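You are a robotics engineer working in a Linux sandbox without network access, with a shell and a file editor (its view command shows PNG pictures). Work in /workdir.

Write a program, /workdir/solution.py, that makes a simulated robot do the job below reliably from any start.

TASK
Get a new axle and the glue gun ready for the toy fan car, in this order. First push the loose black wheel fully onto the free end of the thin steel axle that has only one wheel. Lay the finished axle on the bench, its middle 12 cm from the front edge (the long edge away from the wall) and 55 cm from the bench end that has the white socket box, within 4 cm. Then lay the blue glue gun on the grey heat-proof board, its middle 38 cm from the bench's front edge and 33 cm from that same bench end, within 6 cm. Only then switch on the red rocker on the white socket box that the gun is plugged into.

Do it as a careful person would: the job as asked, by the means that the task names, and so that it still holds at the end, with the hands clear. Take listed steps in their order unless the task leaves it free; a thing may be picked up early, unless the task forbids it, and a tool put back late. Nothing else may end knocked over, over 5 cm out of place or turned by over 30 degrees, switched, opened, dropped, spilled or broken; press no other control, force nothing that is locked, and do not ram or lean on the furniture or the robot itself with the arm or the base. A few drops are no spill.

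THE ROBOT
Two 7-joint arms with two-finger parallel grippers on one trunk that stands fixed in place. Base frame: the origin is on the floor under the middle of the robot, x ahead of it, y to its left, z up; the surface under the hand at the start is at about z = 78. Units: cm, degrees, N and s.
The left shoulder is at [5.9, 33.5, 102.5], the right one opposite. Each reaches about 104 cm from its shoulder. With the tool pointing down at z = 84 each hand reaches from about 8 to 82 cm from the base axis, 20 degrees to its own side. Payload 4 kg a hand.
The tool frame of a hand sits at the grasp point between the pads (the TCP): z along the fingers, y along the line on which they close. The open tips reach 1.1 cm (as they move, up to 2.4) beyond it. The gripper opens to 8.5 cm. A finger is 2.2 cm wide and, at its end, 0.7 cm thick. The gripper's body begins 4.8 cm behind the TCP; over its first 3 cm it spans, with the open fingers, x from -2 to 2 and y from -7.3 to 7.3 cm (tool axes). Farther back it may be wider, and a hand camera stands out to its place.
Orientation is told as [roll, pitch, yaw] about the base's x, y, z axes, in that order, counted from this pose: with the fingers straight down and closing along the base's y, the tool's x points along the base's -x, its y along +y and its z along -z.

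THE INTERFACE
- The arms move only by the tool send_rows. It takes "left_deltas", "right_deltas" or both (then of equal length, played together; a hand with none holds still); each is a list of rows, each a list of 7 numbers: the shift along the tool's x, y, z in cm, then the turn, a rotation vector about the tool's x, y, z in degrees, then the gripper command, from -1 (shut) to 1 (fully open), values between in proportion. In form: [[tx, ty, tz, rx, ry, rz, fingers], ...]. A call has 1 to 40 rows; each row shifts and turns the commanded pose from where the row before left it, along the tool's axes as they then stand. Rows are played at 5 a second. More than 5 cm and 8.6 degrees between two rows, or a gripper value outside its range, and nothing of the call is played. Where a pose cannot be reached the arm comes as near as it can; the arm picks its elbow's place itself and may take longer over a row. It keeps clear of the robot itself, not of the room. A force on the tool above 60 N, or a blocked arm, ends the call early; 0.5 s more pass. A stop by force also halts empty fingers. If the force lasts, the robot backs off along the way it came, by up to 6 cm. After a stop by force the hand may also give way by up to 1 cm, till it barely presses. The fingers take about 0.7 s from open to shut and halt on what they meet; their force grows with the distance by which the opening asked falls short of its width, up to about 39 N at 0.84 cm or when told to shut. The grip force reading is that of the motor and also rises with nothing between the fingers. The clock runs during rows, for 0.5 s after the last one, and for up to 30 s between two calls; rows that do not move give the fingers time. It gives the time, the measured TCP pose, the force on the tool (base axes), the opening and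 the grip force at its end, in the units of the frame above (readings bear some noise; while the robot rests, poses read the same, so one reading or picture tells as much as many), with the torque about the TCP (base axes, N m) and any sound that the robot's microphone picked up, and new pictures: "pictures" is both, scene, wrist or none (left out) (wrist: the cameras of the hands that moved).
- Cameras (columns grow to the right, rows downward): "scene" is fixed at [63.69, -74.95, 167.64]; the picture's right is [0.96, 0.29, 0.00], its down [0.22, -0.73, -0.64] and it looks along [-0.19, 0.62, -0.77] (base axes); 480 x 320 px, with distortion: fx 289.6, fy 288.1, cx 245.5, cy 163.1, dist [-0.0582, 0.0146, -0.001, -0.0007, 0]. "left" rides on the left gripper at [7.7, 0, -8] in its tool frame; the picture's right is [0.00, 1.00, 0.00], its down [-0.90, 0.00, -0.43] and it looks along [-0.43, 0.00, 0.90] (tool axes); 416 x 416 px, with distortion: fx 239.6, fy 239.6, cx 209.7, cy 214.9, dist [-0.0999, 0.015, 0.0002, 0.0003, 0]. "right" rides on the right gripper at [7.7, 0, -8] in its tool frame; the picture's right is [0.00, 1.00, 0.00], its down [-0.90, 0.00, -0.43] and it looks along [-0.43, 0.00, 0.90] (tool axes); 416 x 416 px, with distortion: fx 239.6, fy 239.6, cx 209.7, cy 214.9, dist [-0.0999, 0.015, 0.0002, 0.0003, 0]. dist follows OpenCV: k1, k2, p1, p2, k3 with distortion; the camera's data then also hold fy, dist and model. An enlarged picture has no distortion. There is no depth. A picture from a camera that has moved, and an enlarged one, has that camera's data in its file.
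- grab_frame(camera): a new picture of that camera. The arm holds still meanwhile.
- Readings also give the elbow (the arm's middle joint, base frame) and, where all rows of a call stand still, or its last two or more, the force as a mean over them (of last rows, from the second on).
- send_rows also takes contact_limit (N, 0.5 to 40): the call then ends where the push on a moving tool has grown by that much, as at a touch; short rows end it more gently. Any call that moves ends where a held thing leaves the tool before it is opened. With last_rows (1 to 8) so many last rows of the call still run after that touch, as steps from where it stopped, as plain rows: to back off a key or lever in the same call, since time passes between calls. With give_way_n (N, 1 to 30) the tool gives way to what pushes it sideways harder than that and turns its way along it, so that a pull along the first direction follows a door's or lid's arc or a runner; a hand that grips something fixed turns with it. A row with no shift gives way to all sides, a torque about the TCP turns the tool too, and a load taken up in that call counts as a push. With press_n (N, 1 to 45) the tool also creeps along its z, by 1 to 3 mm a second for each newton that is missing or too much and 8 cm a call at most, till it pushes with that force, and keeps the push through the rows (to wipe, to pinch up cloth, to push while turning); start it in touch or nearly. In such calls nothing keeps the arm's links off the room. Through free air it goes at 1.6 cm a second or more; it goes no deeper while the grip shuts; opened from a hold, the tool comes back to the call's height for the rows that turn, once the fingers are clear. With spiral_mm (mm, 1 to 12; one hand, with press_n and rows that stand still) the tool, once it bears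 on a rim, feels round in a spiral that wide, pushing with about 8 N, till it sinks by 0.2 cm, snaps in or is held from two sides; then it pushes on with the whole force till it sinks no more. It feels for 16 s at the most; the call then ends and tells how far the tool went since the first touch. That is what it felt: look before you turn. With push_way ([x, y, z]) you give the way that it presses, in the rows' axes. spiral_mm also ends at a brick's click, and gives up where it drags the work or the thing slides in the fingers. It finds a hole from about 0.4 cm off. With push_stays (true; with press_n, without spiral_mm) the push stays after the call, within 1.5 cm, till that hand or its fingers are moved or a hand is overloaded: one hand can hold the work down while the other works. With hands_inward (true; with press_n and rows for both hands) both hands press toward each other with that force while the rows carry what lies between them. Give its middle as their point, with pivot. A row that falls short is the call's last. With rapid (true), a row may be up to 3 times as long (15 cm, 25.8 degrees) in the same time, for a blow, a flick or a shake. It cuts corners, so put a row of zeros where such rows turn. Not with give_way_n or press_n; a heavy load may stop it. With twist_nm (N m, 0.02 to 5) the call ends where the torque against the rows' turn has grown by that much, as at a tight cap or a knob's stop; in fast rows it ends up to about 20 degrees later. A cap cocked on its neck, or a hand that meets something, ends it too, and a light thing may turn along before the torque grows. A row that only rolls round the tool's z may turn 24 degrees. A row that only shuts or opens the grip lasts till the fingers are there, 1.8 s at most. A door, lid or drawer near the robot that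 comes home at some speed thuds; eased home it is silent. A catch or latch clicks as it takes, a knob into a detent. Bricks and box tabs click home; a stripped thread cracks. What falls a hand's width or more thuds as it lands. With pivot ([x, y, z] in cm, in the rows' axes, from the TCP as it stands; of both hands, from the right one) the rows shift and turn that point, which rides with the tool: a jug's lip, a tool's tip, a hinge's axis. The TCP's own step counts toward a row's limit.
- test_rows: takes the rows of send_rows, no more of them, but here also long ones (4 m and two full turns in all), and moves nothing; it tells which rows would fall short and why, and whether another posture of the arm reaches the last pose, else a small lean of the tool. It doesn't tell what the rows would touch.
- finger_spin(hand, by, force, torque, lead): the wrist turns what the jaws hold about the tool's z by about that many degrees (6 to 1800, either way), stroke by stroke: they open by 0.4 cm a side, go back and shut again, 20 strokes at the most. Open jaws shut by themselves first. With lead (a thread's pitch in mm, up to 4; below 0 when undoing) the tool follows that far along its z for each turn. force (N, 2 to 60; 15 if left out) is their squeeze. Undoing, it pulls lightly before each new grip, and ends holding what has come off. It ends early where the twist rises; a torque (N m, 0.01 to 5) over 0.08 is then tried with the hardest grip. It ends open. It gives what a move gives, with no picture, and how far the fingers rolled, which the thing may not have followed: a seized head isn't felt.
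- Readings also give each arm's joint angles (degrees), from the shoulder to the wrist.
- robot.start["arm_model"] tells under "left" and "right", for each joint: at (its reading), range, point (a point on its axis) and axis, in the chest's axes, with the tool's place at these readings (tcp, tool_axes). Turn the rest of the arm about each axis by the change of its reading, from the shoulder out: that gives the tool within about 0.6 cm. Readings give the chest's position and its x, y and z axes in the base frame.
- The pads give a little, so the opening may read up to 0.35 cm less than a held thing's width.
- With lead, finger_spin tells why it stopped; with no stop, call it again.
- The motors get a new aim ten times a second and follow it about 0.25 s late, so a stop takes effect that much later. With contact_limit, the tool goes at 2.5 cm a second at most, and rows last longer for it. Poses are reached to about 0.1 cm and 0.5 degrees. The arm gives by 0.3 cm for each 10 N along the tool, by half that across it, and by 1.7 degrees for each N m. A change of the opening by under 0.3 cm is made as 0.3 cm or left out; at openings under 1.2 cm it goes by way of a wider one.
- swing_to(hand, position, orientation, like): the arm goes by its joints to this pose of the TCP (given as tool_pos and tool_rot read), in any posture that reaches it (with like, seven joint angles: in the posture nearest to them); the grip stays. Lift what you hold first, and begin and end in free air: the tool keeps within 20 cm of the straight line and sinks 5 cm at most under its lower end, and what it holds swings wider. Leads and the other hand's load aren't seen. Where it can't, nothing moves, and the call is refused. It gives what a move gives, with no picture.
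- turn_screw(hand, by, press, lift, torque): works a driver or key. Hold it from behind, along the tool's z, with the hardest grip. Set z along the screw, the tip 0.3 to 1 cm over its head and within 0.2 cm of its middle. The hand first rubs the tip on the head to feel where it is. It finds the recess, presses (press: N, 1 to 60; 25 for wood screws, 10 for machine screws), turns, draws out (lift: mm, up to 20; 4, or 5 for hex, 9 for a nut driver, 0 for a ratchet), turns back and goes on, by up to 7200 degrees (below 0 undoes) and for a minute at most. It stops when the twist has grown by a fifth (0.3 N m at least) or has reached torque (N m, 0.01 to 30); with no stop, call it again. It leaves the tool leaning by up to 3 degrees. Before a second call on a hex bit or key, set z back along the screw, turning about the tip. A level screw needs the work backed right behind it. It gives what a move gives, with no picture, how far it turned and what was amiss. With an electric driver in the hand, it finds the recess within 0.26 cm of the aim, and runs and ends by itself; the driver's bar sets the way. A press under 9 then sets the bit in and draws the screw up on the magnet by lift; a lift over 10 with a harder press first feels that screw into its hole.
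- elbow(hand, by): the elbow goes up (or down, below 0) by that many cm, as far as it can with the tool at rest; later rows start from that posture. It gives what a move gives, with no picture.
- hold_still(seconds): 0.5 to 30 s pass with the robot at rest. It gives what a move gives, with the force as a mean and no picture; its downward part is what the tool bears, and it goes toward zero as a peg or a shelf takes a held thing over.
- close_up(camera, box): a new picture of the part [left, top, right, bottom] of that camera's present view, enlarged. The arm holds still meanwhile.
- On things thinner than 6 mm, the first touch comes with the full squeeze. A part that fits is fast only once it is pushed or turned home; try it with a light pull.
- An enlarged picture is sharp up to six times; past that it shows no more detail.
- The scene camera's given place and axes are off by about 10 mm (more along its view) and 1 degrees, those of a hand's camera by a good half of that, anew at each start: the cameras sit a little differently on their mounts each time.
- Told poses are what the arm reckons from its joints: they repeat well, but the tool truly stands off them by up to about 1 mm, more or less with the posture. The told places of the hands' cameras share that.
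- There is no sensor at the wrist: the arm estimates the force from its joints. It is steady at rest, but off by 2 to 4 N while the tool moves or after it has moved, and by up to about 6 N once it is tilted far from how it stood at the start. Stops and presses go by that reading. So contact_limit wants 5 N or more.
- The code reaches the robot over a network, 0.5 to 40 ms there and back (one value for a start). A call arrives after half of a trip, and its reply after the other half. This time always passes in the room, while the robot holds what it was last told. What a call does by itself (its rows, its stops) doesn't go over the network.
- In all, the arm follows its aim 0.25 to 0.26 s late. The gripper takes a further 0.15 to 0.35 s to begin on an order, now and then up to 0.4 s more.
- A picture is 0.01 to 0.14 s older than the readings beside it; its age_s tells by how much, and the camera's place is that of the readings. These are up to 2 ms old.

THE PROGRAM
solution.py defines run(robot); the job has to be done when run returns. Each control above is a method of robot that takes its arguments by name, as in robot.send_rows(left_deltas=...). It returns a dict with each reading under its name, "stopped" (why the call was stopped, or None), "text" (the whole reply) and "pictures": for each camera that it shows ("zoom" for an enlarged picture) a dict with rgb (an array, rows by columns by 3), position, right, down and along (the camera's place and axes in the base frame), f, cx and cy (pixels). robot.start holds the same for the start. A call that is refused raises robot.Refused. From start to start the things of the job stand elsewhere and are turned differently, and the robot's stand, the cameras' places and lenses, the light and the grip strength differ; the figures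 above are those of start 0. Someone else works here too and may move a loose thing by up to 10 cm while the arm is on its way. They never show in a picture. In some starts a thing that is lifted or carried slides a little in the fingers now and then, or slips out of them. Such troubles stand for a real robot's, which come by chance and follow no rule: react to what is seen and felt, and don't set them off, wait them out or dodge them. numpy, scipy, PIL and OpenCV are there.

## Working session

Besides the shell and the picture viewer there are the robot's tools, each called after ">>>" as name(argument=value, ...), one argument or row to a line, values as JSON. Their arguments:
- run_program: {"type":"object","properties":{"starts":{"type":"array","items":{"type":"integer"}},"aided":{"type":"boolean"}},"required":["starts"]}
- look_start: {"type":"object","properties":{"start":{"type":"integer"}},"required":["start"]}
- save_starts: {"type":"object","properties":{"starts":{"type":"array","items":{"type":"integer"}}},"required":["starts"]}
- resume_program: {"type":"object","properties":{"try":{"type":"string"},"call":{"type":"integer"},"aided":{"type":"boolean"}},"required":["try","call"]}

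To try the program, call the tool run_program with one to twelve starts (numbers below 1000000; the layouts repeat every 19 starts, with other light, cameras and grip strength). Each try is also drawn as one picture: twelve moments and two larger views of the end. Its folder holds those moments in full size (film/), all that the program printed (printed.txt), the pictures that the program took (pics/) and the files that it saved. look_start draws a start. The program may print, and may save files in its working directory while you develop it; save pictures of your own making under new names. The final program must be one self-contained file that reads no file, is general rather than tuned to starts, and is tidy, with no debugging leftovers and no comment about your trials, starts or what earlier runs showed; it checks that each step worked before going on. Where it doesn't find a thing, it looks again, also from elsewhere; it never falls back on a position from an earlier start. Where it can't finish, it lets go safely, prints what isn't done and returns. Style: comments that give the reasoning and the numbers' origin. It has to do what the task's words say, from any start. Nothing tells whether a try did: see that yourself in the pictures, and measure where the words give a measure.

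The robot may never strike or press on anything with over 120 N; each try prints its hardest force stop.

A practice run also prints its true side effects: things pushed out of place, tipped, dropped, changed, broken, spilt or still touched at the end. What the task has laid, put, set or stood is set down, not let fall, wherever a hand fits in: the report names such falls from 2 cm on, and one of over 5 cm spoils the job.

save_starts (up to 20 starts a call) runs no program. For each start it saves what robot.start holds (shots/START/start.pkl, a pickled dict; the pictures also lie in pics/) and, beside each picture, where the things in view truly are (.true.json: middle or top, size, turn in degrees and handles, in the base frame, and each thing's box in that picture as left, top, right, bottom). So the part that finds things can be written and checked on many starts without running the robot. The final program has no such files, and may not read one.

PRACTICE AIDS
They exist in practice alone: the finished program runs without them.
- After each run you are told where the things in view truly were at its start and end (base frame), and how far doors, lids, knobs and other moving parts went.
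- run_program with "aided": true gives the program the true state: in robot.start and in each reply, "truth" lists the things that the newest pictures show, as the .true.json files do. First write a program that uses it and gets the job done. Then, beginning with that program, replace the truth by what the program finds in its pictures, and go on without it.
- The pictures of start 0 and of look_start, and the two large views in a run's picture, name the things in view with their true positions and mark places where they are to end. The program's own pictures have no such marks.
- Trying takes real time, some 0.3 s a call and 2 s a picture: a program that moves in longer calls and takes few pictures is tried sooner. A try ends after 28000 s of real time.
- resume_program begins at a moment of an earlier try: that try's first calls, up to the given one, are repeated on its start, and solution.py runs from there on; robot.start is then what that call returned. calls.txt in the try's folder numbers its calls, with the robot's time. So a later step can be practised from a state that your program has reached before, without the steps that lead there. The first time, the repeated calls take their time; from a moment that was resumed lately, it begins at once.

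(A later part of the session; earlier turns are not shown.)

View /workdir/dev/v.png

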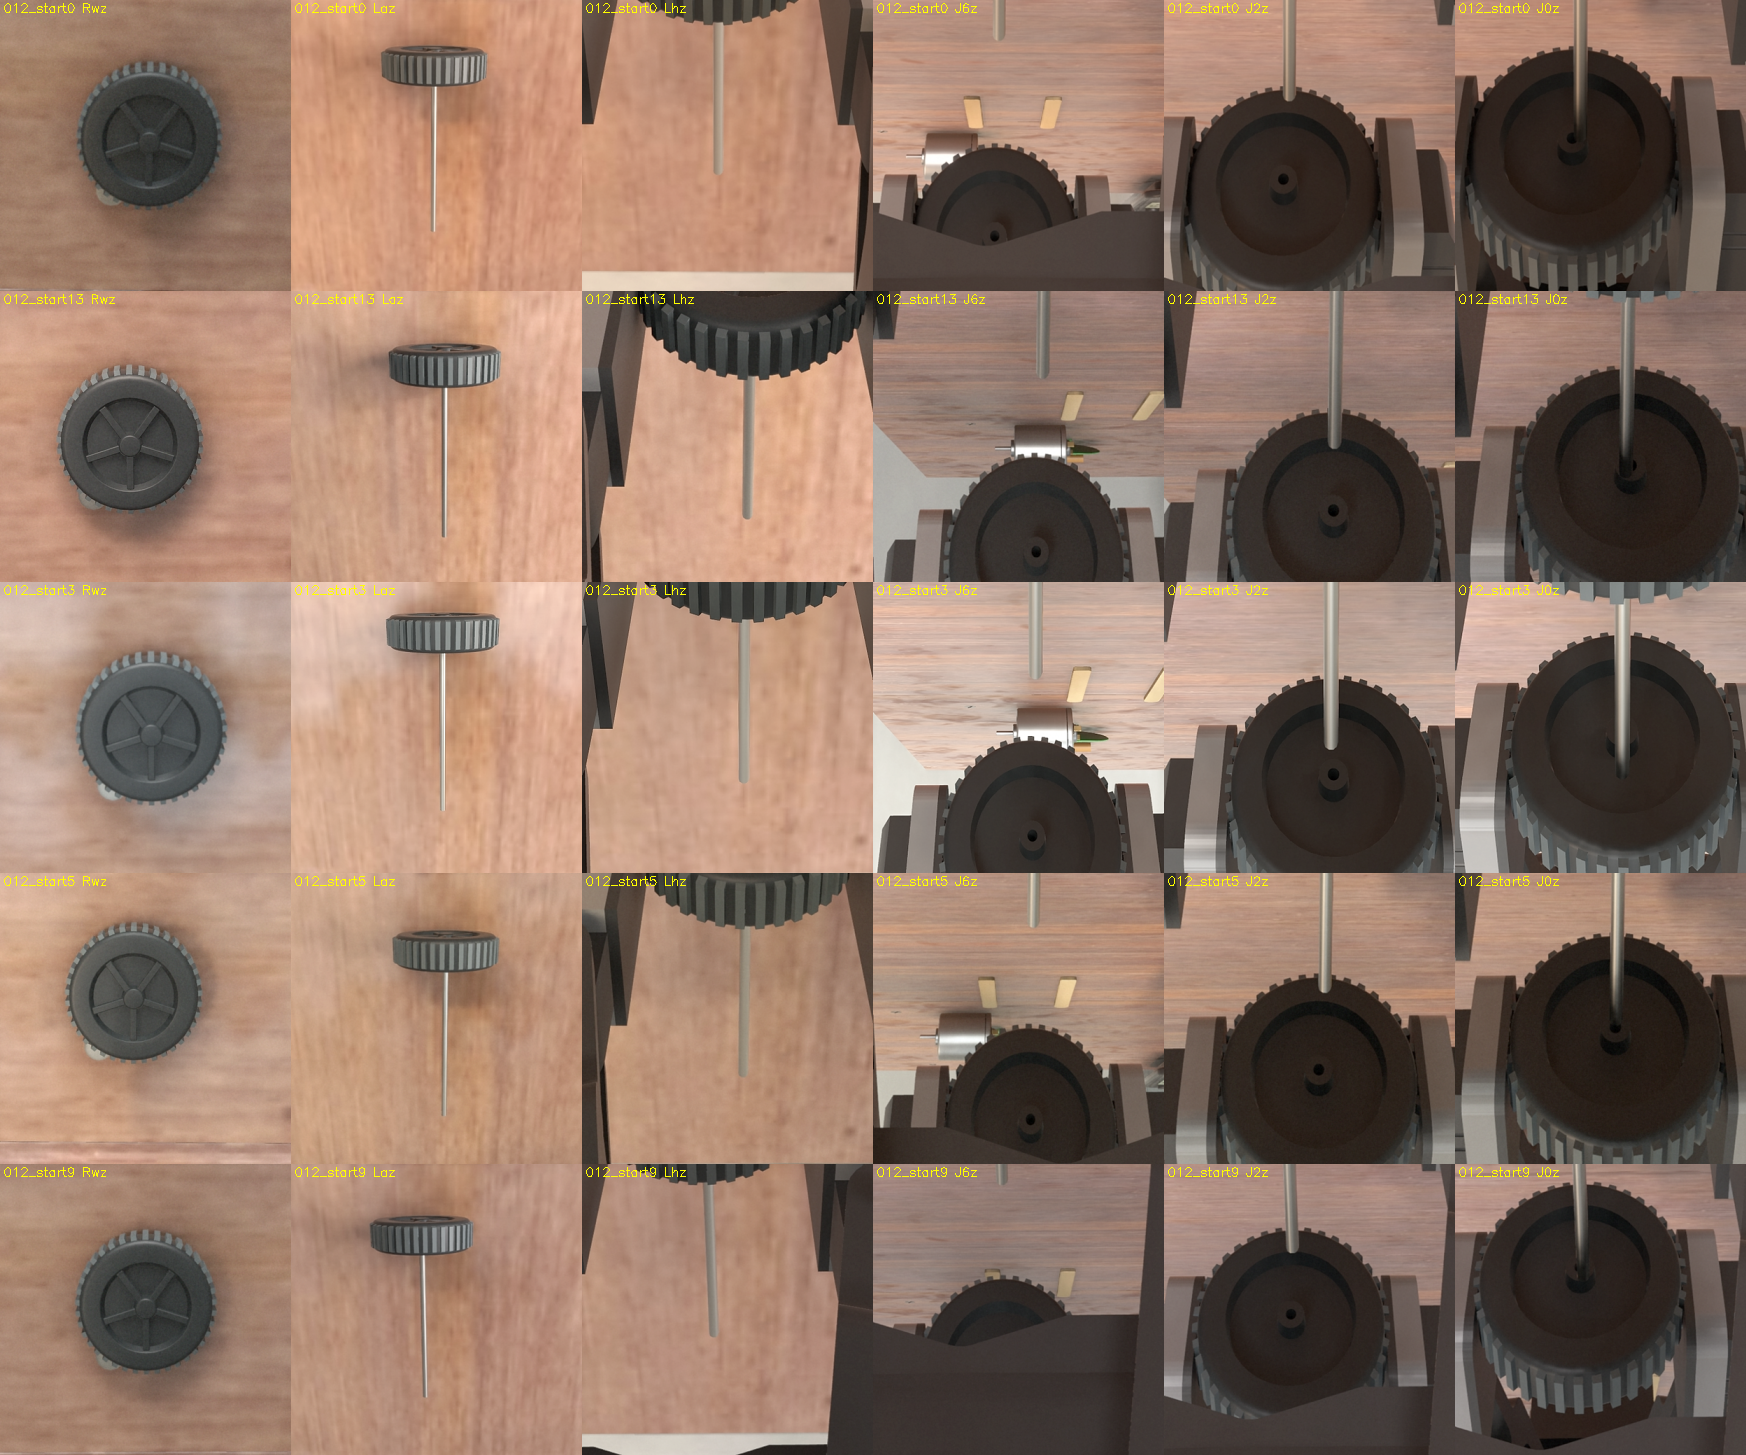

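```bash
cd /workdir; cat > dev/p1_view.py <<'E'
class View:
    """One picture with its camera; `mount` corrects the told camera pose (in the camera's axes)."""

    def __init__(self, picture, mount=np.zeros(6)):
        self.picture = picture
        self.rgb = picture["rgb"]
        told = np.c_[picture["right"], picture["down"], picture["along"]]
        self.axes = told @ turn(mount[3:])
        self.place = np.array(picture["position"]) + told @ mount[:3]
        self.lens = np.array([[picture["f"], 0, picture["cx"]],
                              [0, picture.get("fy", picture["f"]), picture["cy"]], [0, 0, 1.0]])
        self.dist = np.array(picture.get("dist", np.zeros(5)), float)

    def pixel(self, points):
        """Pixels of base-frame points; far outside the picture for those behind or beside the lens."""
        p = (np.asarray(points, float) - self.place) @ self.axes
        depth = np.maximum(p[..., 2], 1e-6)
        x, y = p[..., 0] / depth, p[..., 1] / depth
        k1, k2, p1, p2, k3 = self.dist
        r2 = np.minimum(x * x + y * y, 3.0)
        k = 1 + r2 * (k1 + r2 * (k2 + r2 * k3))
        xd = x * k + 2 * p1 * x * y + p2 * (r2 + 2 * x * x)
        yd = y * k + 2 * p2 * x * y + p1 * (r2 + 2 * y * y)
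        return np.stack([xd, yd], -1) * self.lens.diagonal()[:2] + self.lens[:2, 2]

    def ray(self, pixels):
        pixels = np.asarray(pixels, float)
        flat = cv2.undistortPoints(pixels.reshape(-1, 1, 2), self.lens, self.dist).reshape(-1, 2)
        return unit(np.c_[flat, np.ones(len(flat))] @ self.axes.T).reshape(pixels.shape[:-1] + (3,))

    def on_plane(self, pixels, point, normal=UP):
        ray = self.ray(pixels)
        return self.place + ray * (((point - self.place) @ normal) / (ray @ normal))[..., None]

    def at_height(self, pixels, z):
        return self.on_plane(pixels, z * UP)

    def sample(self, image, points):
        """The image's values at a 2-D array of base-frame points (0 outside the picture)."""
        px = np.clip(self.pixel(points), -1e4, 1e4).astype(np.float32)
        return cv2.remap(image, px[..., 0], px[..., 1], cv2.INTER_LINEAR)

    def free_part(self):
        """1 where a whole hand-camera picture shows the room and not the open gripper."""
        mask = np.ones(self.rgb.shape[:2], np.float32)
        mask[:2] = mask[:, :2] = mask[:, -2:] = 0
        if "dist" in self.picture:
            rows, columns = np.indices(mask.shape)
            down, aside = rows - self.lens[1, 2], np.abs(columns - self.lens[0, 2])
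            mask[((down > 22) & (aside > 55)) | (down > 155)] = 0
        return mask


class Plan:
    """A level grid of points, for pictures redrawn as seen from straight above (rows x, columns y)."""

    def __init__(self, middle, half, step, z):
        self.step, self.z = step, z
        half = np.broadcast_to(half, 2)
        self.corner = np.asarray(middle[:2], float) - half
        self.shape = tuple((2 * half / step).round().astype(int) + 1)
        self.points = self.point(np.moveaxis(np.indices(self.shape), 0, -1))

    def point(self, cell):
        xy = self.corner + np.asarray(cell) * self.step
        return np.concatenate([xy, np.full(xy.shape[:-1] + (1,), self.z)], -1)

    def cell(self, point):
        return (np.asarray(point)[..., :2] - self.corner) / self.step

    def draw(self, view):
        """(colours, mask of what the view shows)"""
        return (view.sample(view.rgb.astype(np.float32), self.points),
                view.sample(view.free_part(), self.points) > 0.99)


def find_mount(pictures, middle):
    """How a hand camera really sits, from views of the same bench top with the hand turned.

    Redrawn from above, all views must show the wood grain in the same place. Patches are matched
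    between them, and the mount is the shift and turn that brings the matches together.
    """
    plan = Plan(middle, (20, 26), 0.1, BENCH_Z)
    mount, misfit = np.zeros(6), np.inf
    for reach in (28, 6):    # search radius in mm: twice the stated mounting error, then what is left
        views = [View(p, mount) for p in pictures]
        grains = []
        for view in views:
            colours, seen = plan.draw(view)
            grey = np.log(colours.mean(2) + 10)
            grains.append((cv2.GaussianBlur(grey, (0, 0), 1) - cv2.GaussianBlur(grey, (0, 0), 5), seen))
        matches = []
        for i, j in combinations(range(len(views)), 2):
            cells = match_patches(*grains[i], *grains[j], reach)
            if len(cells):
                matches.append((i, views[i].pixel(plan.point(cells[:, :2])),
                                j, views[j].pixel(plan.point(cells[:, 2:]))))
        if sum(len(m[1]) for m in matches) < 30:
            return None

        def gaps(trial):
            v = [View(p, trial) for p in pictures]
            return np.concatenate([(v[i].at_height(a, BENCH_Z) - v[j].at_height(b, BENCH_Z))[:, :2]
                                   for i, a, j, b in matches]).ravel()

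        for scale in (0.5, 0.1):    # wrong matches, and things that stand above the bench, count ever less
            mount = least_squares(lambda m: np.r_[gaps(m), 0.05 * m], mount, loss="cauchy", f_scale=scale).x
        misfit = np.median(np.abs(gaps(mount)))
    return mount if misfit < 0.15 else None


def match_patches(first, first_seen, second, second_seen, reach, half=20):
    """Rows of (cell in first, cell in second) for the 4 cm patches that both drawings show alike."""
    found = []
    wide = half + reach
    for r in range(wide, first.shape[0] - wide, half):
        for c in range(wide, first.shape[1] - wide, half):
            patch = np.s_[r - half:r + half + 1, c - half:c + half + 1]
            if not (first_seen[patch].all() and second_seen[patch].all()):
                continue
            score = cv2.matchTemplate(second[r - wide:r + wide + 1, c - wide:c + wide + 1], first[patch],
                                      cv2.TM_CCOEFF_NORMED)
            i, j = np.unravel_index(score.argmax(), score.shape)
            if score[i, j] > 0.5 and 0 < i < 2 * reach and 0 < j < 2 * reach:
                found.append((r, c, r + i - reach + vertex(score[i - 1:i + 2, j]),
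                              c + j - reach + vertex(score[i, j - 1:j + 2])))
    return np.array(found)


E
cat > dev/p0_head.py <<'E'
from itertools import combinations

import cv2
import numpy as np
from scipy import ndimage
from scipy.optimize import least_squares, minimize
from scipy.spatial.transform import Rotation

BENCH_Z = 78.0
UP = np.array([0.0, 0.0, 1.0])


def unit(v):
    return v / np.linalg.norm(v, axis=-1, keepdims=True)


def turn(degrees):
    """The rotation matrix of a rotation vector."""
    return Rotation.from_rotvec(degrees, degrees=True).as_matrix()


def vertex(three):
    """Where the parabola through three neighbouring values peaks, counted from the middle one."""
    a, b, c = three
    return 0.5 * (a - c) / min(a - 2 * b + c, -1e-9)


E
cat > dev/t_cal.py <<'E'
import pickle,glob,time,sys
exec(open('dev/p0_head.py').read()+open('dev/p1_view.py').read())
np.set_printoptions(precision=2,suppress=True,linewidth=150)
M={}
for d in sorted(glob.glob('runs/012_start*')):
    D=pickle.load(open(d+'/data.pkl','rb'))
    t=time.time()
    for h,tags,mid in (('L',['L0','L1','L2','L3'],(40,12)),('R',['R0','R1','R2'],(40,-12))):
        m=find_mount([D[k] for k in tags],mid); m2=find_mount([D[k] for k in tags[1:]] if h=='L' else [D[k] for k in tags[1:]]+[D['Rw']],mid)
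        print(d,h,m,m2,round(time.time()-t,1)); M[d,h]=m
pickle.dump(M,open('dev/mounts.pkl','wb'))
# zoom pixel convention
D=pickle.load(open('runs/012_start3/data.pkl','rb'))
for a,b in (('Rw','Rwz'),('La','Laz')):
    v,z=View(D[a]),View(D[b]); g=np.moveaxis(np.indices((416,416))[::-1],0,-1).astype(float)
    P=z.place+z.ray(g)*20
    A=v.sample(v.rgb.astype(np.float32).mean(2),P); B=cv2.GaussianBlur(z.rgb.astype(np.float32).mean(2),(0,0),2)
    W=np.eye(2,3,dtype=np.float32); cc,W=cv2.findTransformECC(B,A,W,cv2.MOTION_TRANSLATION); print(cc,W[:,2],D[b]['f']/D[a]['f'])
E
python3 dev/t_cal.py
```

```text
runs/012_start0 L [ 0.17 -0.   -0.18 -0.19  0.5  -0.51] [ 0.16  0.01 -0.3  -0.18  0.49 -0.4 ] 1.6
runs/012_start0 R [ 0.24  0.06  0.42 -0.34 -0.14  0.36] [-0.08  0.03  0.43 -0.37  0.49 -0.76] 2.6
runs/012_start13 L [-0.31 -0.59  0.54 -0.51  0.05  0.17] [-0.24 -0.57  0.37 -0.49 -0.13  0.4 ] 1.4
runs/012_start13 R [0.15 0.08 0.79 0.48 0.86 0.69] [0.08 0.09 0.75 0.5  1.01 0.48] 2.3
runs/012_start3 L [-0.12  0.21  0.79  0.04 -0.37  0.3 ] [-0.07  0.23  0.61  0.05 -0.5   0.45] 1.7
runs/012_start3 R [ 0.02 -0.32  1.16 -0.39 -0.43  0.61] [-0.13 -0.33  1.26 -0.4  -0.14  0.21] 2.6
runs/012_start5 L [-0.33 -0.28 -0.08  0.03  0.38 -0.31] [-0.25 -0.27 -0.12  0.06  0.21 -0.06] 1.4
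runs/012_start5 R [ 0.37  0.74 -0.38 -0.33  0.29  0.3 ] [ 0.23  0.74 -0.53 -0.31  0.6  -0.39] 2.3
runs/012_start9 L [ 0.5  -0.02 -0.56 -0.05 -0.12  0.71] [ 0.64  0.02 -0.6   0.02 -0.42  1.14] 1.6
runs/012_start9 R [ 0.05  0.01 -0.04 -0.82  0.02 -0.13] [ 0.08  0.02 -0.07 -0.8  -0.04  0.1 ] 2.8
0.9890968601534352 [-1.31 -1.74] 4.075959933222037
0.9856872143106256 [-0.84 -0.55] 2.679883138564274
```

```bash
cd /workdir && ls -la . dev runs | head -100 && cat dev/base.py && cat dev/p0_head.py dev/p1_view.py
```

```text
.:
total 36
drwxr-xr-x  7 agent agent 4096 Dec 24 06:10 .
drwxr-xr-x 22 root  root  4096 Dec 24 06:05 ..
drwxr-xr-x  2 agent agent 4096 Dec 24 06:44 dev
drwxr-xr-x  2 agent agent 4096 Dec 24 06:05 pics
drwxr-xr-x 17 agent agent 4096 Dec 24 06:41 runs
drwxr-xr-x 21 agent agent 4096 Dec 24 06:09 shots
-rw-r--r--  1 agent agent 6376 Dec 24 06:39 solution.py
drwxr-xr-x  3 agent agent 4096 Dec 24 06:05 start0

dev:
total 7672
drwxr-xr-x 2 agent agent    4096 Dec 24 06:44 .
drwxr-xr-x 7 agent agent    4096 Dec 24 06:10 ..
-rw-r--r-- 1 agent agent    3821 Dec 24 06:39 base.py
-rw-r--r-- 1 agent agent     126 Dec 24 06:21 g.py
-rw-r--r-- 1 agent agent     537 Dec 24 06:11 m.py
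-rw-r--r-- 1 agent agent 2296378 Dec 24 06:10 m_scene_a.png
-rw-r--r-- 1 agent agent 2258431 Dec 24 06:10 m_scene_b.png
-rw-r--r-- 1 agent agent     432 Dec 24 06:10 mont.py
-rw-r--r-- 1 agent agent    1047 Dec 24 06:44 mounts.pkl
-rw-r--r-- 1 agent agent     642 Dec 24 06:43 p0_head.py
-rw-r--r-- 1 agent agent    6259 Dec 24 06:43 p1_view.py
-rw-r--r-- 1 agent agent     645 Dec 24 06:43 show.py
-rw-r--r-- 1 agent agent     661 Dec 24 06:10 summ.py
-rw-r--r-- 1 agent agent    1083 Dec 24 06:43 t_cal.py
-rw-r--r-- 1 agent agent 3243980 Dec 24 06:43 v.png

runs:
total 68
drwxr-xr-x 17 agent agent 4096 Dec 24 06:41 .
drwxr-xr-x  7 agent agent 4096 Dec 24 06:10 ..
drwxr-xr-x  4 agent agent 4096 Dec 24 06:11 002_start0
drwxr-xr-x  4 agent agent 4096 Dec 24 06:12 003_start0
drwxr-xr-x  4 agent agent 4096 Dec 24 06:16 004_start0
drwxr-xr-x  4 agent agent 4096 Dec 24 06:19 005_start0
drwxr-xr-x  4 agent agent 4096 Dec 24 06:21 006_start0
drwxr-xr-x  4 agent agent 4096 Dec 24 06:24 007_start0
drwxr-xr-x  4 agent agent 4096 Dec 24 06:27 008_start0
drwxr-xr-x  4 agent agent 4096 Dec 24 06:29 009_start0
drwxr-xr-x  4 agent agent 4096 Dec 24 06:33 010_start0
drwxr-xr-x  4 agent agent 4096 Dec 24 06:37 011_start0
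drwxr-xr-x  4 agent agent 4096 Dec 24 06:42 012_start0
drwxr-xr-x  4 agent agent 4096 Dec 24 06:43 012_start13
drwxr-xr-x  4 agent agent 4096 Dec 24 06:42 012_start3
drwxr-xr-x  4 agent agent 4096 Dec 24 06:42 012_start5
drwxr-xr-x  4 agent agent 4096 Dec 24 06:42 012_start9
import numpy as np, cv2, pickle
from scipy.spatial.transform import Rotation as Rot
R0=np.diag([-1.,1.,-1.])
def rpy2R(rpy): return Rot.from_euler('xyz',rpy,degrees=True).as_matrix()@R0
def R2rpy(R): return Rot.from_matrix(R@R0).as_euler('xyz',degrees=True)
class Bot:
    def __init__(s,robot):
        s.r=robot; s.last=robot.start; s.grip={'left':1.,'right':1.}; s.n=0
    def pose(s,h): return np.array(s.last[h+'_tool_pos'],float), rpy2R(s.last[h+'_tool_rot'])
    def rows(s,h,p,R,g=None,step=4.5,turn=8.,n=None):
        p0,Ra=s.pose(h); p=np.array(p,float)
        if g is None: g=s.grip[h]
        rv=Rot.from_matrix(Ra.T@R).as_rotvec(degrees=True)
        if n is None: n=int(max(1,np.ceil(np.linalg.norm(p-p0)/step),np.ceil(np.linalg.norm(rv)/turn)))
        out=[];Rc=Ra
        for i in range(n):
            out.append([*map(float,Rc.T@(p-p0)/n),*map(float,rv/n),float(g)])
            Rc=Rc@Rot.from_rotvec(rv/n,degrees=True).as_matrix()
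        return out
    def go(s,h,p,R,g=None,step=4.5,turn=8.,**k):
        rows=s.rows(h,p,R,g,step,turn)
        if g is not None: s.grip[h]=g
        for i in range(0,len(rows),40):
            s.last=s.r.send_rows(**{h+'_deltas':rows[i:i+40]},**k)
        print(h,'->',np.round(p,2),np.round(R2rpy(R),1),'at',s.last[h+'_tool_pos'],s.last[h+'_tool_rot'],'F',s.last[h+'_force'],'gap',s.last[h+'_finger_gap'],'stop',s.last['stopped'],'j',s.last[h+'_joint angles'])
        return s.last
def project(c,P):
    P=np.atleast_2d(np.array(P,float))-c['position']
    x=P@c['right']/(P@c['along']); y=P@c['down']/(P@c['along'])
    d=c.get('dist')
    if d is not None:
        r2=x*x+y*y; k=1+d[0]*r2+d[1]*r2*r2+d[4]*r2**3
        x,y=x*k+2*d[2]*x*y+d[3]*(r2+2*x*x), y*k+d[2]*(r2+2*y*y)+2*d[3]*x*y
    return np.c_[c['f']*x+c['cx'],c.get('fy',c['f'])*y+c['cy']]
CAM_P=np.array([7.7,0,-8.]); CAM_AL=np.array([-0.43,0,0.903])
def zoom(robot,cam,P,w,c=None):
    if c is None: c=robot.grab_frame(camera=cam)['pictures'][cam]
    u,v=project(c,P)[0]
    u=np.clip(u,w,416-w); v=np.clip(v,w,416-w)
    r=robot.close_up(camera=cam,box=[int(u-w),int(v-w),int(u+w),int(v+w)])
    return r['pictures']['zoom']
def truth(r,*names):
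    for t in r.get('truth',[]):
        if any(n in t['name'] for n in names): print('   TRUE',{k:v for k,v in t.items() if k not in('box',)})
def frame(z,x):
    z=np.array(z,float);z/=np.linalg.norm(z);x=np.array(x,float);x-=z*(x@z);x/=np.linalg.norm(x)
    return np.c_[x,np.cross(z,x),z]
def T(r,name):
    for t in r.get('truth',[]):
        if t['name']==name: return t
def show(r,t=''):
    print(t,r['time'],r['left_tool_pos'],r['left_tool_rot'],r['left_force'],r['left_finger_gap'],'|',r['right_tool_pos'],r['right_tool_rot'],r['right_force'],r['right_finger_gap'],r['stopped'])
    ex=[l for l in r['text'].split('\n') if not l.startswith(('left_','right_','chest','time','left joints','right joints'))]
    if ex: print('     ',ex)
    return r
def rel(r):
    pl=np.array(r['left_tool_pos']);Rl=rpy2R(r['left_tool_rot']);pr=np.array(r['right_tool_pos']);Rr=rpy2R(r['right_tool_rot'])
    t=pr+Rr@[-6.4,0,1.2]
    return np.round(Rl.T@(t-pl),2), np.round(Rl.T@np.array(r['left_force']),1)
Z=[0,0,0,0,0,0,-1]
def yawR(a): return rpy2R([0,0,a])
def turn(b,h,p,a0,a1,**k):
    n=int(np.ceil(abs(a1-a0)/100)) or 1
    p0=b.pose(h)[0]
    for i in range(1,n+1): b.go(h,p0+(np.array(p)-p0)*i/n,yawR(a0+(a1-a0)*i/n),**k)
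def snap(b,h,tag):
    b.last=b.r.send_rows(**{h+'_deltas':[[0,0,0,0,0,0,b.grip[h]]]})
    r=b.r.grab_frame(camera=h); c=r['pictures'][h]
    DATA[tag]=dict(c,truth=r.get('truth'),read={k:v for k,v in r.items() if k not in('pictures','truth','text')}); return c
def zsnap(b,h,tag,P,w,c):
    z=zoom(b.r,h,P,w,c); DATA[tag]=dict(z,read={k:v for k,v in b.last.items() if k not in('pictures','truth','text')}); return z
DATA={}
from itertools import combinations

import cv2
import numpy as np
from scipy import ndimage
from scipy.optimize import least_squares, minimize
from scipy.spatial.transform import Rotation

BENCH_Z = 78.0
UP = np.array([0.0, 0.0, 1.0])


def unit(v):
    return v / np.linalg.norm(v, axis=-1, keepdims=True)


def turn(degrees):
    """The rotation matrix of a rotation vector."""
    return Rotation.from_rotvec(degrees, degrees=True).as_matrix()


def vertex(three):
    """Where the parabola through three neighbouring values peaks, counted from the middle one."""
    a, b, c = three
    return 0.5 * (a - c) / min(a - 2 * b + c, -1e-9)


class View:
    """One picture with its camera; `mount` corrects the told camera pose (in the camera's axes)."""

    def __init__(self, picture, mount=np.zeros(6)):
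        self.picture = picture
        self.rgb = picture["rgb"]
        told = np.c_[picture["right"], picture["down"], picture["along"]]
        self.axes = told @ turn(mount[3:])
        self.place = np.array(picture["position"]) + told @ mount[:3]
        self.lens = np.array([[picture["f"], 0, picture["cx"]],
                              [0, picture.get("fy", picture["f"]), picture["cy"]], [0, 0, 1.0]])
        self.dist = np.array(picture.get("dist", np.zeros(5)), float)

    def pixel(self, points):
        """Pixels of base-frame points; far outside the picture for those behind or beside the lens."""
        p = (np.asarray(points, float) - self.place) @ self.axes
        depth = np.maximum(p[..., 2], 1e-6)
        x, y = p[..., 0] / depth, p[..., 1] / depth
        k1, k2, p1, p2, k3 = self.dist
        r2 = np.minimum(x * x + y * y, 3.0)
        k = 1 + r2 * (k1 + r2 * (k2 + r2 * k3))
        xd = x * k + 2 * p1 * x * y + p2 * (r2 + 2 * x * x)
        yd = y * k + 2 * p2 * x * y + p1 * (r2 + 2 * y * y)
        return np.stack([xd, yd], -1) * self.lens.diagonal()[:2] + self.lens[:2, 2]

    def ray(self, pixels):
        pixels = np.asarray(pixels, float)
        flat = cv2.undistortPoints(pixels.reshape(-1, 1, 2), self.lens, self.dist).reshape(-1, 2)
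        return unit(np.c_[flat, np.ones(len(flat))] @ self.axes.T).reshape(pixels.shape[:-1] + (3,))

    def on_plane(self, pixels, point, normal=UP):
        ray = self.ray(pixels)
        return self.place + ray * (((point - self.place) @ normal) / (ray @ normal))[..., None]

    def at_height(self, pixels, z):
        return self.on_plane(pixels, z * UP)

    def sample(self, image, points):
        """The image's values at a 2-D array of base-frame points (0 outside the picture)."""
        px = np.clip(self.pixel(points), -1e4, 1e4).astype(np.float32)
        return cv2.remap(image, px[..., 0], px[..., 1], cv2.INTER_LINEAR)

    def free_part(self):
        """1 where a whole hand-camera picture shows the room and not the open gripper."""
        mask = np.ones(self.rgb.shape[:2], np.float32)
        mask[:2] = mask[:, :2] = mask[:, -2:] = 0
        if "dist" in self.picture:
            rows, columns = np.indices(mask.shape)
            down, aside = rows - self.lens[1, 2], np.abs(columns - self.lens[0, 2])
            mask[((down > 22) & (aside > 55)) | (down > 155)] = 0
        return mask


class Plan:
    """A level grid of points, for pictures redrawn as seen from straight above (rows x, columns y)."""

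    def __init__(self, middle, half, step, z):
        self.step, self.z = step, z
        half = np.broadcast_to(half, 2)
        self.corner = np.asarray(middle[:2], float) - half
        self.shape = tuple((2 * half / step).round().astype(int) + 1)
        self.points = self.point(np.moveaxis(np.indices(self.shape), 0, -1))

    def point(self, cell):
        xy = self.corner + np.asarray(cell) * self.step
        return np.concatenate([xy, np.full(xy.shape[:-1] + (1,), self.z)], -1)

    def cell(self, point):
        return (np.asarray(point)[..., :2] - self.corner) / self.step

    def draw(self, view):
        """(colours, mask of what the view shows)"""
        return (view.sample(view.rgb.astype(np.float32), self.points),
                view.sample(view.free_part(), self.points) > 0.99)


def find_mount(pictures, middle):
    """How a hand camera really sits, from views of the same bench top with the hand turned.

    Redrawn from above, all views must show the wood grain in the same place. Patches are matched
    between them, and the mount is the shift and turn that brings the matches together.
    """
    plan = Plan(middle, (20, 26), 0.1, BENCH_Z)
    mount, misfit = np.zeros(6), np.inf
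    for reach in (28, 6):    # search radius in mm: twice the stated mounting error, then what is left
        views = [View(p, mount) for p in pictures]
        grains = []
        for view in views:
            colours, seen = plan.draw(view)
            grey = np.log(colours.mean(2) + 10)
            grains.append((cv2.GaussianBlur(grey, (0, 0), 1) - cv2.GaussianBlur(grey, (0, 0), 5), seen))
        matches = []
        for i, j in combinations(range(len(views)), 2):
            cells = match_patches(*grains[i], *grains[j], reach)
            if len(cells):
                matches.append((i, views[i].pixel(plan.point(cells[:, :2])),
                                j, views[j].pixel(plan.point(cells[:, 2:]))))
        if sum(len(m[1]) for m in matches) < 30:
            return None

        def gaps(trial):
            v = [View(p, trial) for p in pictures]
            return np.concatenate([(v[i].at_height(a, BENCH_Z) - v[j].at_height(b, BENCH_Z))[:, :2]
                                   for i, a, j, b in matches]).ravel()

        for scale in (0.5, 0.1):    # wrong matches, and things that stand above the bench, count ever less
            mount = least_squares(lambda m: np.r_[gaps(m), 0.05 * m], mount, loss="cauchy", f_scale=scale).x
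        misfit = np.median(np.abs(gaps(mount)))
    return mount if misfit < 0.15 else None


def match_patches(first, first_seen, second, second_seen, reach, half=20):
    """Rows of (cell in first, cell in second) for the 4 cm patches that both drawings show alike."""
    found = []
    wide = half + reach
    for r in range(wide, first.shape[0] - wide, half):
        for c in range(wide, first.shape[1] - wide, half):
            patch = np.s_[r - half:r + half + 1, c - half:c + half + 1]
            if not (first_seen[patch].all() and second_seen[patch].all()):
                continue
            score = cv2.matchTemplate(second[r - wide:r + wide + 1, c - wide:c + wide + 1], first[patch],
                                      cv2.TM_CCOEFF_NORMED)
            i, j = np.unravel_index(score.argmax(), score.shape)
            if score[i, j] > 0.5 and 0 < i < 2 * reach and 0 < j < 2 * reach:
                found.append((r, c, r + i - reach + vertex(score[i - 1:i + 2, j]),
                              c + j - reach + vertex(score[i, j - 1:j + 2])))
    return np.array(found)
```

```bash
cd /workdir && cat solution.py | sed -n '/^def run/,$p'; cat dev/t_cal.py; cat dev/show.py dev/m.py dev/g.py dev/summ.py
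```

```text
def run(robot):
    try: main(robot)
    finally: pickle.dump(DATA,open('data.pkl','wb'))
def main(robot):
    b=Bot(robot)
    b.go('right',[34,-35,108],R0)
    b.go('left',[36,22,110],R0); snap(b,'left','L0')
    turn(b,'left',[42,14,98],0,180); snap(b,'left','L1')
    turn(b,'left',[38,8,95],180,90); snap(b,'left','L2')
    turn(b,'left',[38,10,96],90,0); snap(b,'left','L3')
    b.go('left',[32,34,108],R0)
    b.go('right',[36,-12,110],R0); snap(b,'right','R0')
    turn(b,'right',[42,-14,98],0,-180); snap(b,'right','R1')
    turn(b,'right',[38,-8,95],-180,-90); snap(b,'right','R2')
    r=robot.grab_frame(camera='right')
    w=np.array(T(r,'big pull-off wheel')['centre'])
    b.go('right',[w[0],w[1]-3,88],yawR(-90)); c=snap(b,'right','Rw'); zsnap(b,'right','Rwz',w,50,c)
    w=np.array((T(robot.grab_frame(camera='right'),'big pull-off wheel') or T(r,'big pull-off wheel'))['centre'])
    b.go('right',[w[0],w[1],84],yawR(-90),g=0.3)
    b.go('right',[w[0],w[1],80.45],yawR(-90),step=2)
    b.go('right',[w[0],w[1],80.45],yawR(-90),g=-1)
    b.go('right',[w[0],w[1],83],yawR(-90))
    b.go('right',[36,-30,83],yawR(-90),step=3)
    c=snap(b,'right','Rh'); zsnap(b,'right','Rhz',[36,-30,81.3],45,c)
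    b.go('left',[38,10,96],R0); r=robot.grab_frame(camera='left')
    t=T(r,'big wheel set'); a=np.array(t['centre'])-[2.95,0,0]
    b.go('left',[a[0]+6,a[1],88],R0); c=snap(b,'left','La'); zsnap(b,'left','Laz',t['centre'],75,c)
    t=T(robot.grab_frame(camera='left'),'big wheel set') or t; a=np.array(t['centre'])-[2.95,0,0]
    b.go('left',[a[0],a[1],86],R0,g=0.3)
    b.go('left',[a[0],a[1],81.1],R0,step=2)
    b.go('left',[a[0],a[1],81.1],R0,g=-1)
    b.go('left',[a[0],a[1],83],R0)
    c=snap(b,'left','Lh'); zsnap(b,'left','Lhz',a+[5,0,1.9],45,c)
    al=np.radians(22); d=np.array([0,-np.cos(al),np.sin(al)])
    RA=frame([0,-np.sin(al),-np.cos(al)],-d); RW=frame(-d,[0,0,1])
    c=np.array([37,2,81.5])
    turn(b,'left',c+[0,0,1.5],0,270)
    b.go('left',c-1.3*RA[:,2],RA)
    tip=c+6.4*d
    b.go('right',tip+d*11,RW)
    for s in (6,2,0.5):
        b.go('right',tip+d*(s+2.45),RW)
        cc=snap(b,'left',f'J{s}'); zsnap(b,'left',f'J{s}z',tip+d*s/2,35,cc)
    cc=snap(b,'right','JR'); zsnap(b,'right','JRz',tip,50,cc)
    for i in range(8):
        r=b.last=robot.send_rows(right_deltas=[[0,0,.1,0,0,0,-1]]*(8 if i==0 else 5)+[Z]*2); print(r['right_force'],r['left_force'],r['left_joint angles'],r['stopped'])
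        if i==0: cc=snap(b,'left','J0'); zsnap(b,'left','J0z',tip,35,cc)
    truth(robot.grab_frame(camera='left'),'big')
import pickle,glob,time,sys
exec(open('dev/p0_head.py').read()+open('dev/p1_view.py').read())
np.set_printoptions(precision=2,suppress=True,linewidth=150)
M={}
for d in sorted(glob.glob('runs/012_start*')):
    D=pickle.load(open(d+'/data.pkl','rb'))
    t=time.time()
    for h,tags,mid in (('L',['L0','L1','L2','L3'],(40,12)),('R',['R0','R1','R2'],(40,-12))):
        m=find_mount([D[k] for k in tags],mid); m2=find_mount([D[k] for k in tags[1:]] if h=='L' else [D[k] for k in tags[1:]]+[D['Rw']],mid)
        print(d,h,m,m2,round(time.time()-t,1)); M[d,h]=m
pickle.dump(M,open('dev/mounts.pkl','wb'))
# zoom pixel convention
D=pickle.load(open('runs/012_start3/data.pkl','rb'))
for a,b in (('Rw','Rwz'),('La','Laz')):
    v,z=View(D[a]),View(D[b]); g=np.moveaxis(np.indices((416,416))[::-1],0,-1).astype(float)
    P=z.place+z.ray(g)*20
    A=v.sample(v.rgb.astype(np.float32).mean(2),P); B=cv2.GaussianBlur(z.rgb.astype(np.float32).mean(2),(0,0),2)
    W=np.eye(2,3,dtype=np.float32); cc,W=cv2.findTransformECC(B,A,W,cv2.MOTION_TRANSLATION); print(cc,W[:,2],D[b]['f']/D[a]['f'])
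import pickle,sys,cv2,numpy as np,glob
tags=sys.argv[1].split(','); sc=float(sys.argv[2]); gam=float(sys.argv[3])
rows=[]
for d in sys.argv[4:]:
    D=pickle.load(open(d+'/data.pkl','rb')); r=[]
    for t in tags:
        im=D[t]['rgb'][...,::-1] if t in D else np.zeros((416,416,3),np.uint8)
        c=np.zeros((416,416,3),np.uint8); c[:im.shape[0],:im.shape[1]]=im[:416,:416]
        c=((c/255.)**gam*255).astype('uint8'); c=cv2.resize(c,None,fx=sc,fy=sc,interpolation=cv2.INTER_AREA)
        cv2.putText(c,d.split('/')[-1]+' '+t,(3,12),0,0.42,(0,255,255),1); r.append(c)
    rows.append(np.hstack(r))
cv2.imwrite('dev/v.png',np.vstack(rows))
import cv2,numpy as np,sys,os
out=sys.argv[1]; cols=int(sys.argv[2]); fs=sys.argv[3:]
ims=[cv2.imread(f) for f in fs]
H=max(i.shape[0] for i in ims);W=max(i.shape[1] for i in ims)
o=[]
for f,i in zip(fs,ims):
    c=np.zeros((H,W,3),np.uint8);c[:i.shape[0],:i.shape[1]]=i
    lab='/'.join([p for p in f.split('/') if p not in('runs','pics','shots')])
    cv2.putText(c,lab[-38:],(3,12),0,0.42,(0,255,255),1);o.append(c)
while len(o)%cols:o.append(o[0]*0)
cv2.imwrite(out,np.vstack([np.hstack(o[i:i+cols]) for i in range(0,len(o),cols)]))
import cv2,numpy as np,sys
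a=cv2.imread('dev/v.png').astype(float)/255;cv2.imwrite('dev/v.png',(a**0.55*255).astype('uint8'))
import json,pickle,glob,sys
import numpy as np
for s in range(19):
    T={}
    for c in ('scene','left','right'):
        for t in json.load(open(f'shots/{s}/pics/000_{c}.true.json'))['things']:
            T.setdefault(t['name'],t)
    d=pickle.load(open(f'shots/{s}/start.pkl','rb'))
    print('==',s,'L',d['left_tool_pos'],d['left_tool_rot'],'R',d['right_tool_pos'],d['right_tool_rot'],'scene',d['pictures']['scene']['position'], d['chest position'])
    for n,t in T.items():
        if 'lolly' in n: continue
        print('   ',n,t.get('centre',t.get('top')),t.get('size'),t.get('yaw'),t.get('tilt'),t.get('handles',''),t.get('axis',''),t.get('now',''))
```

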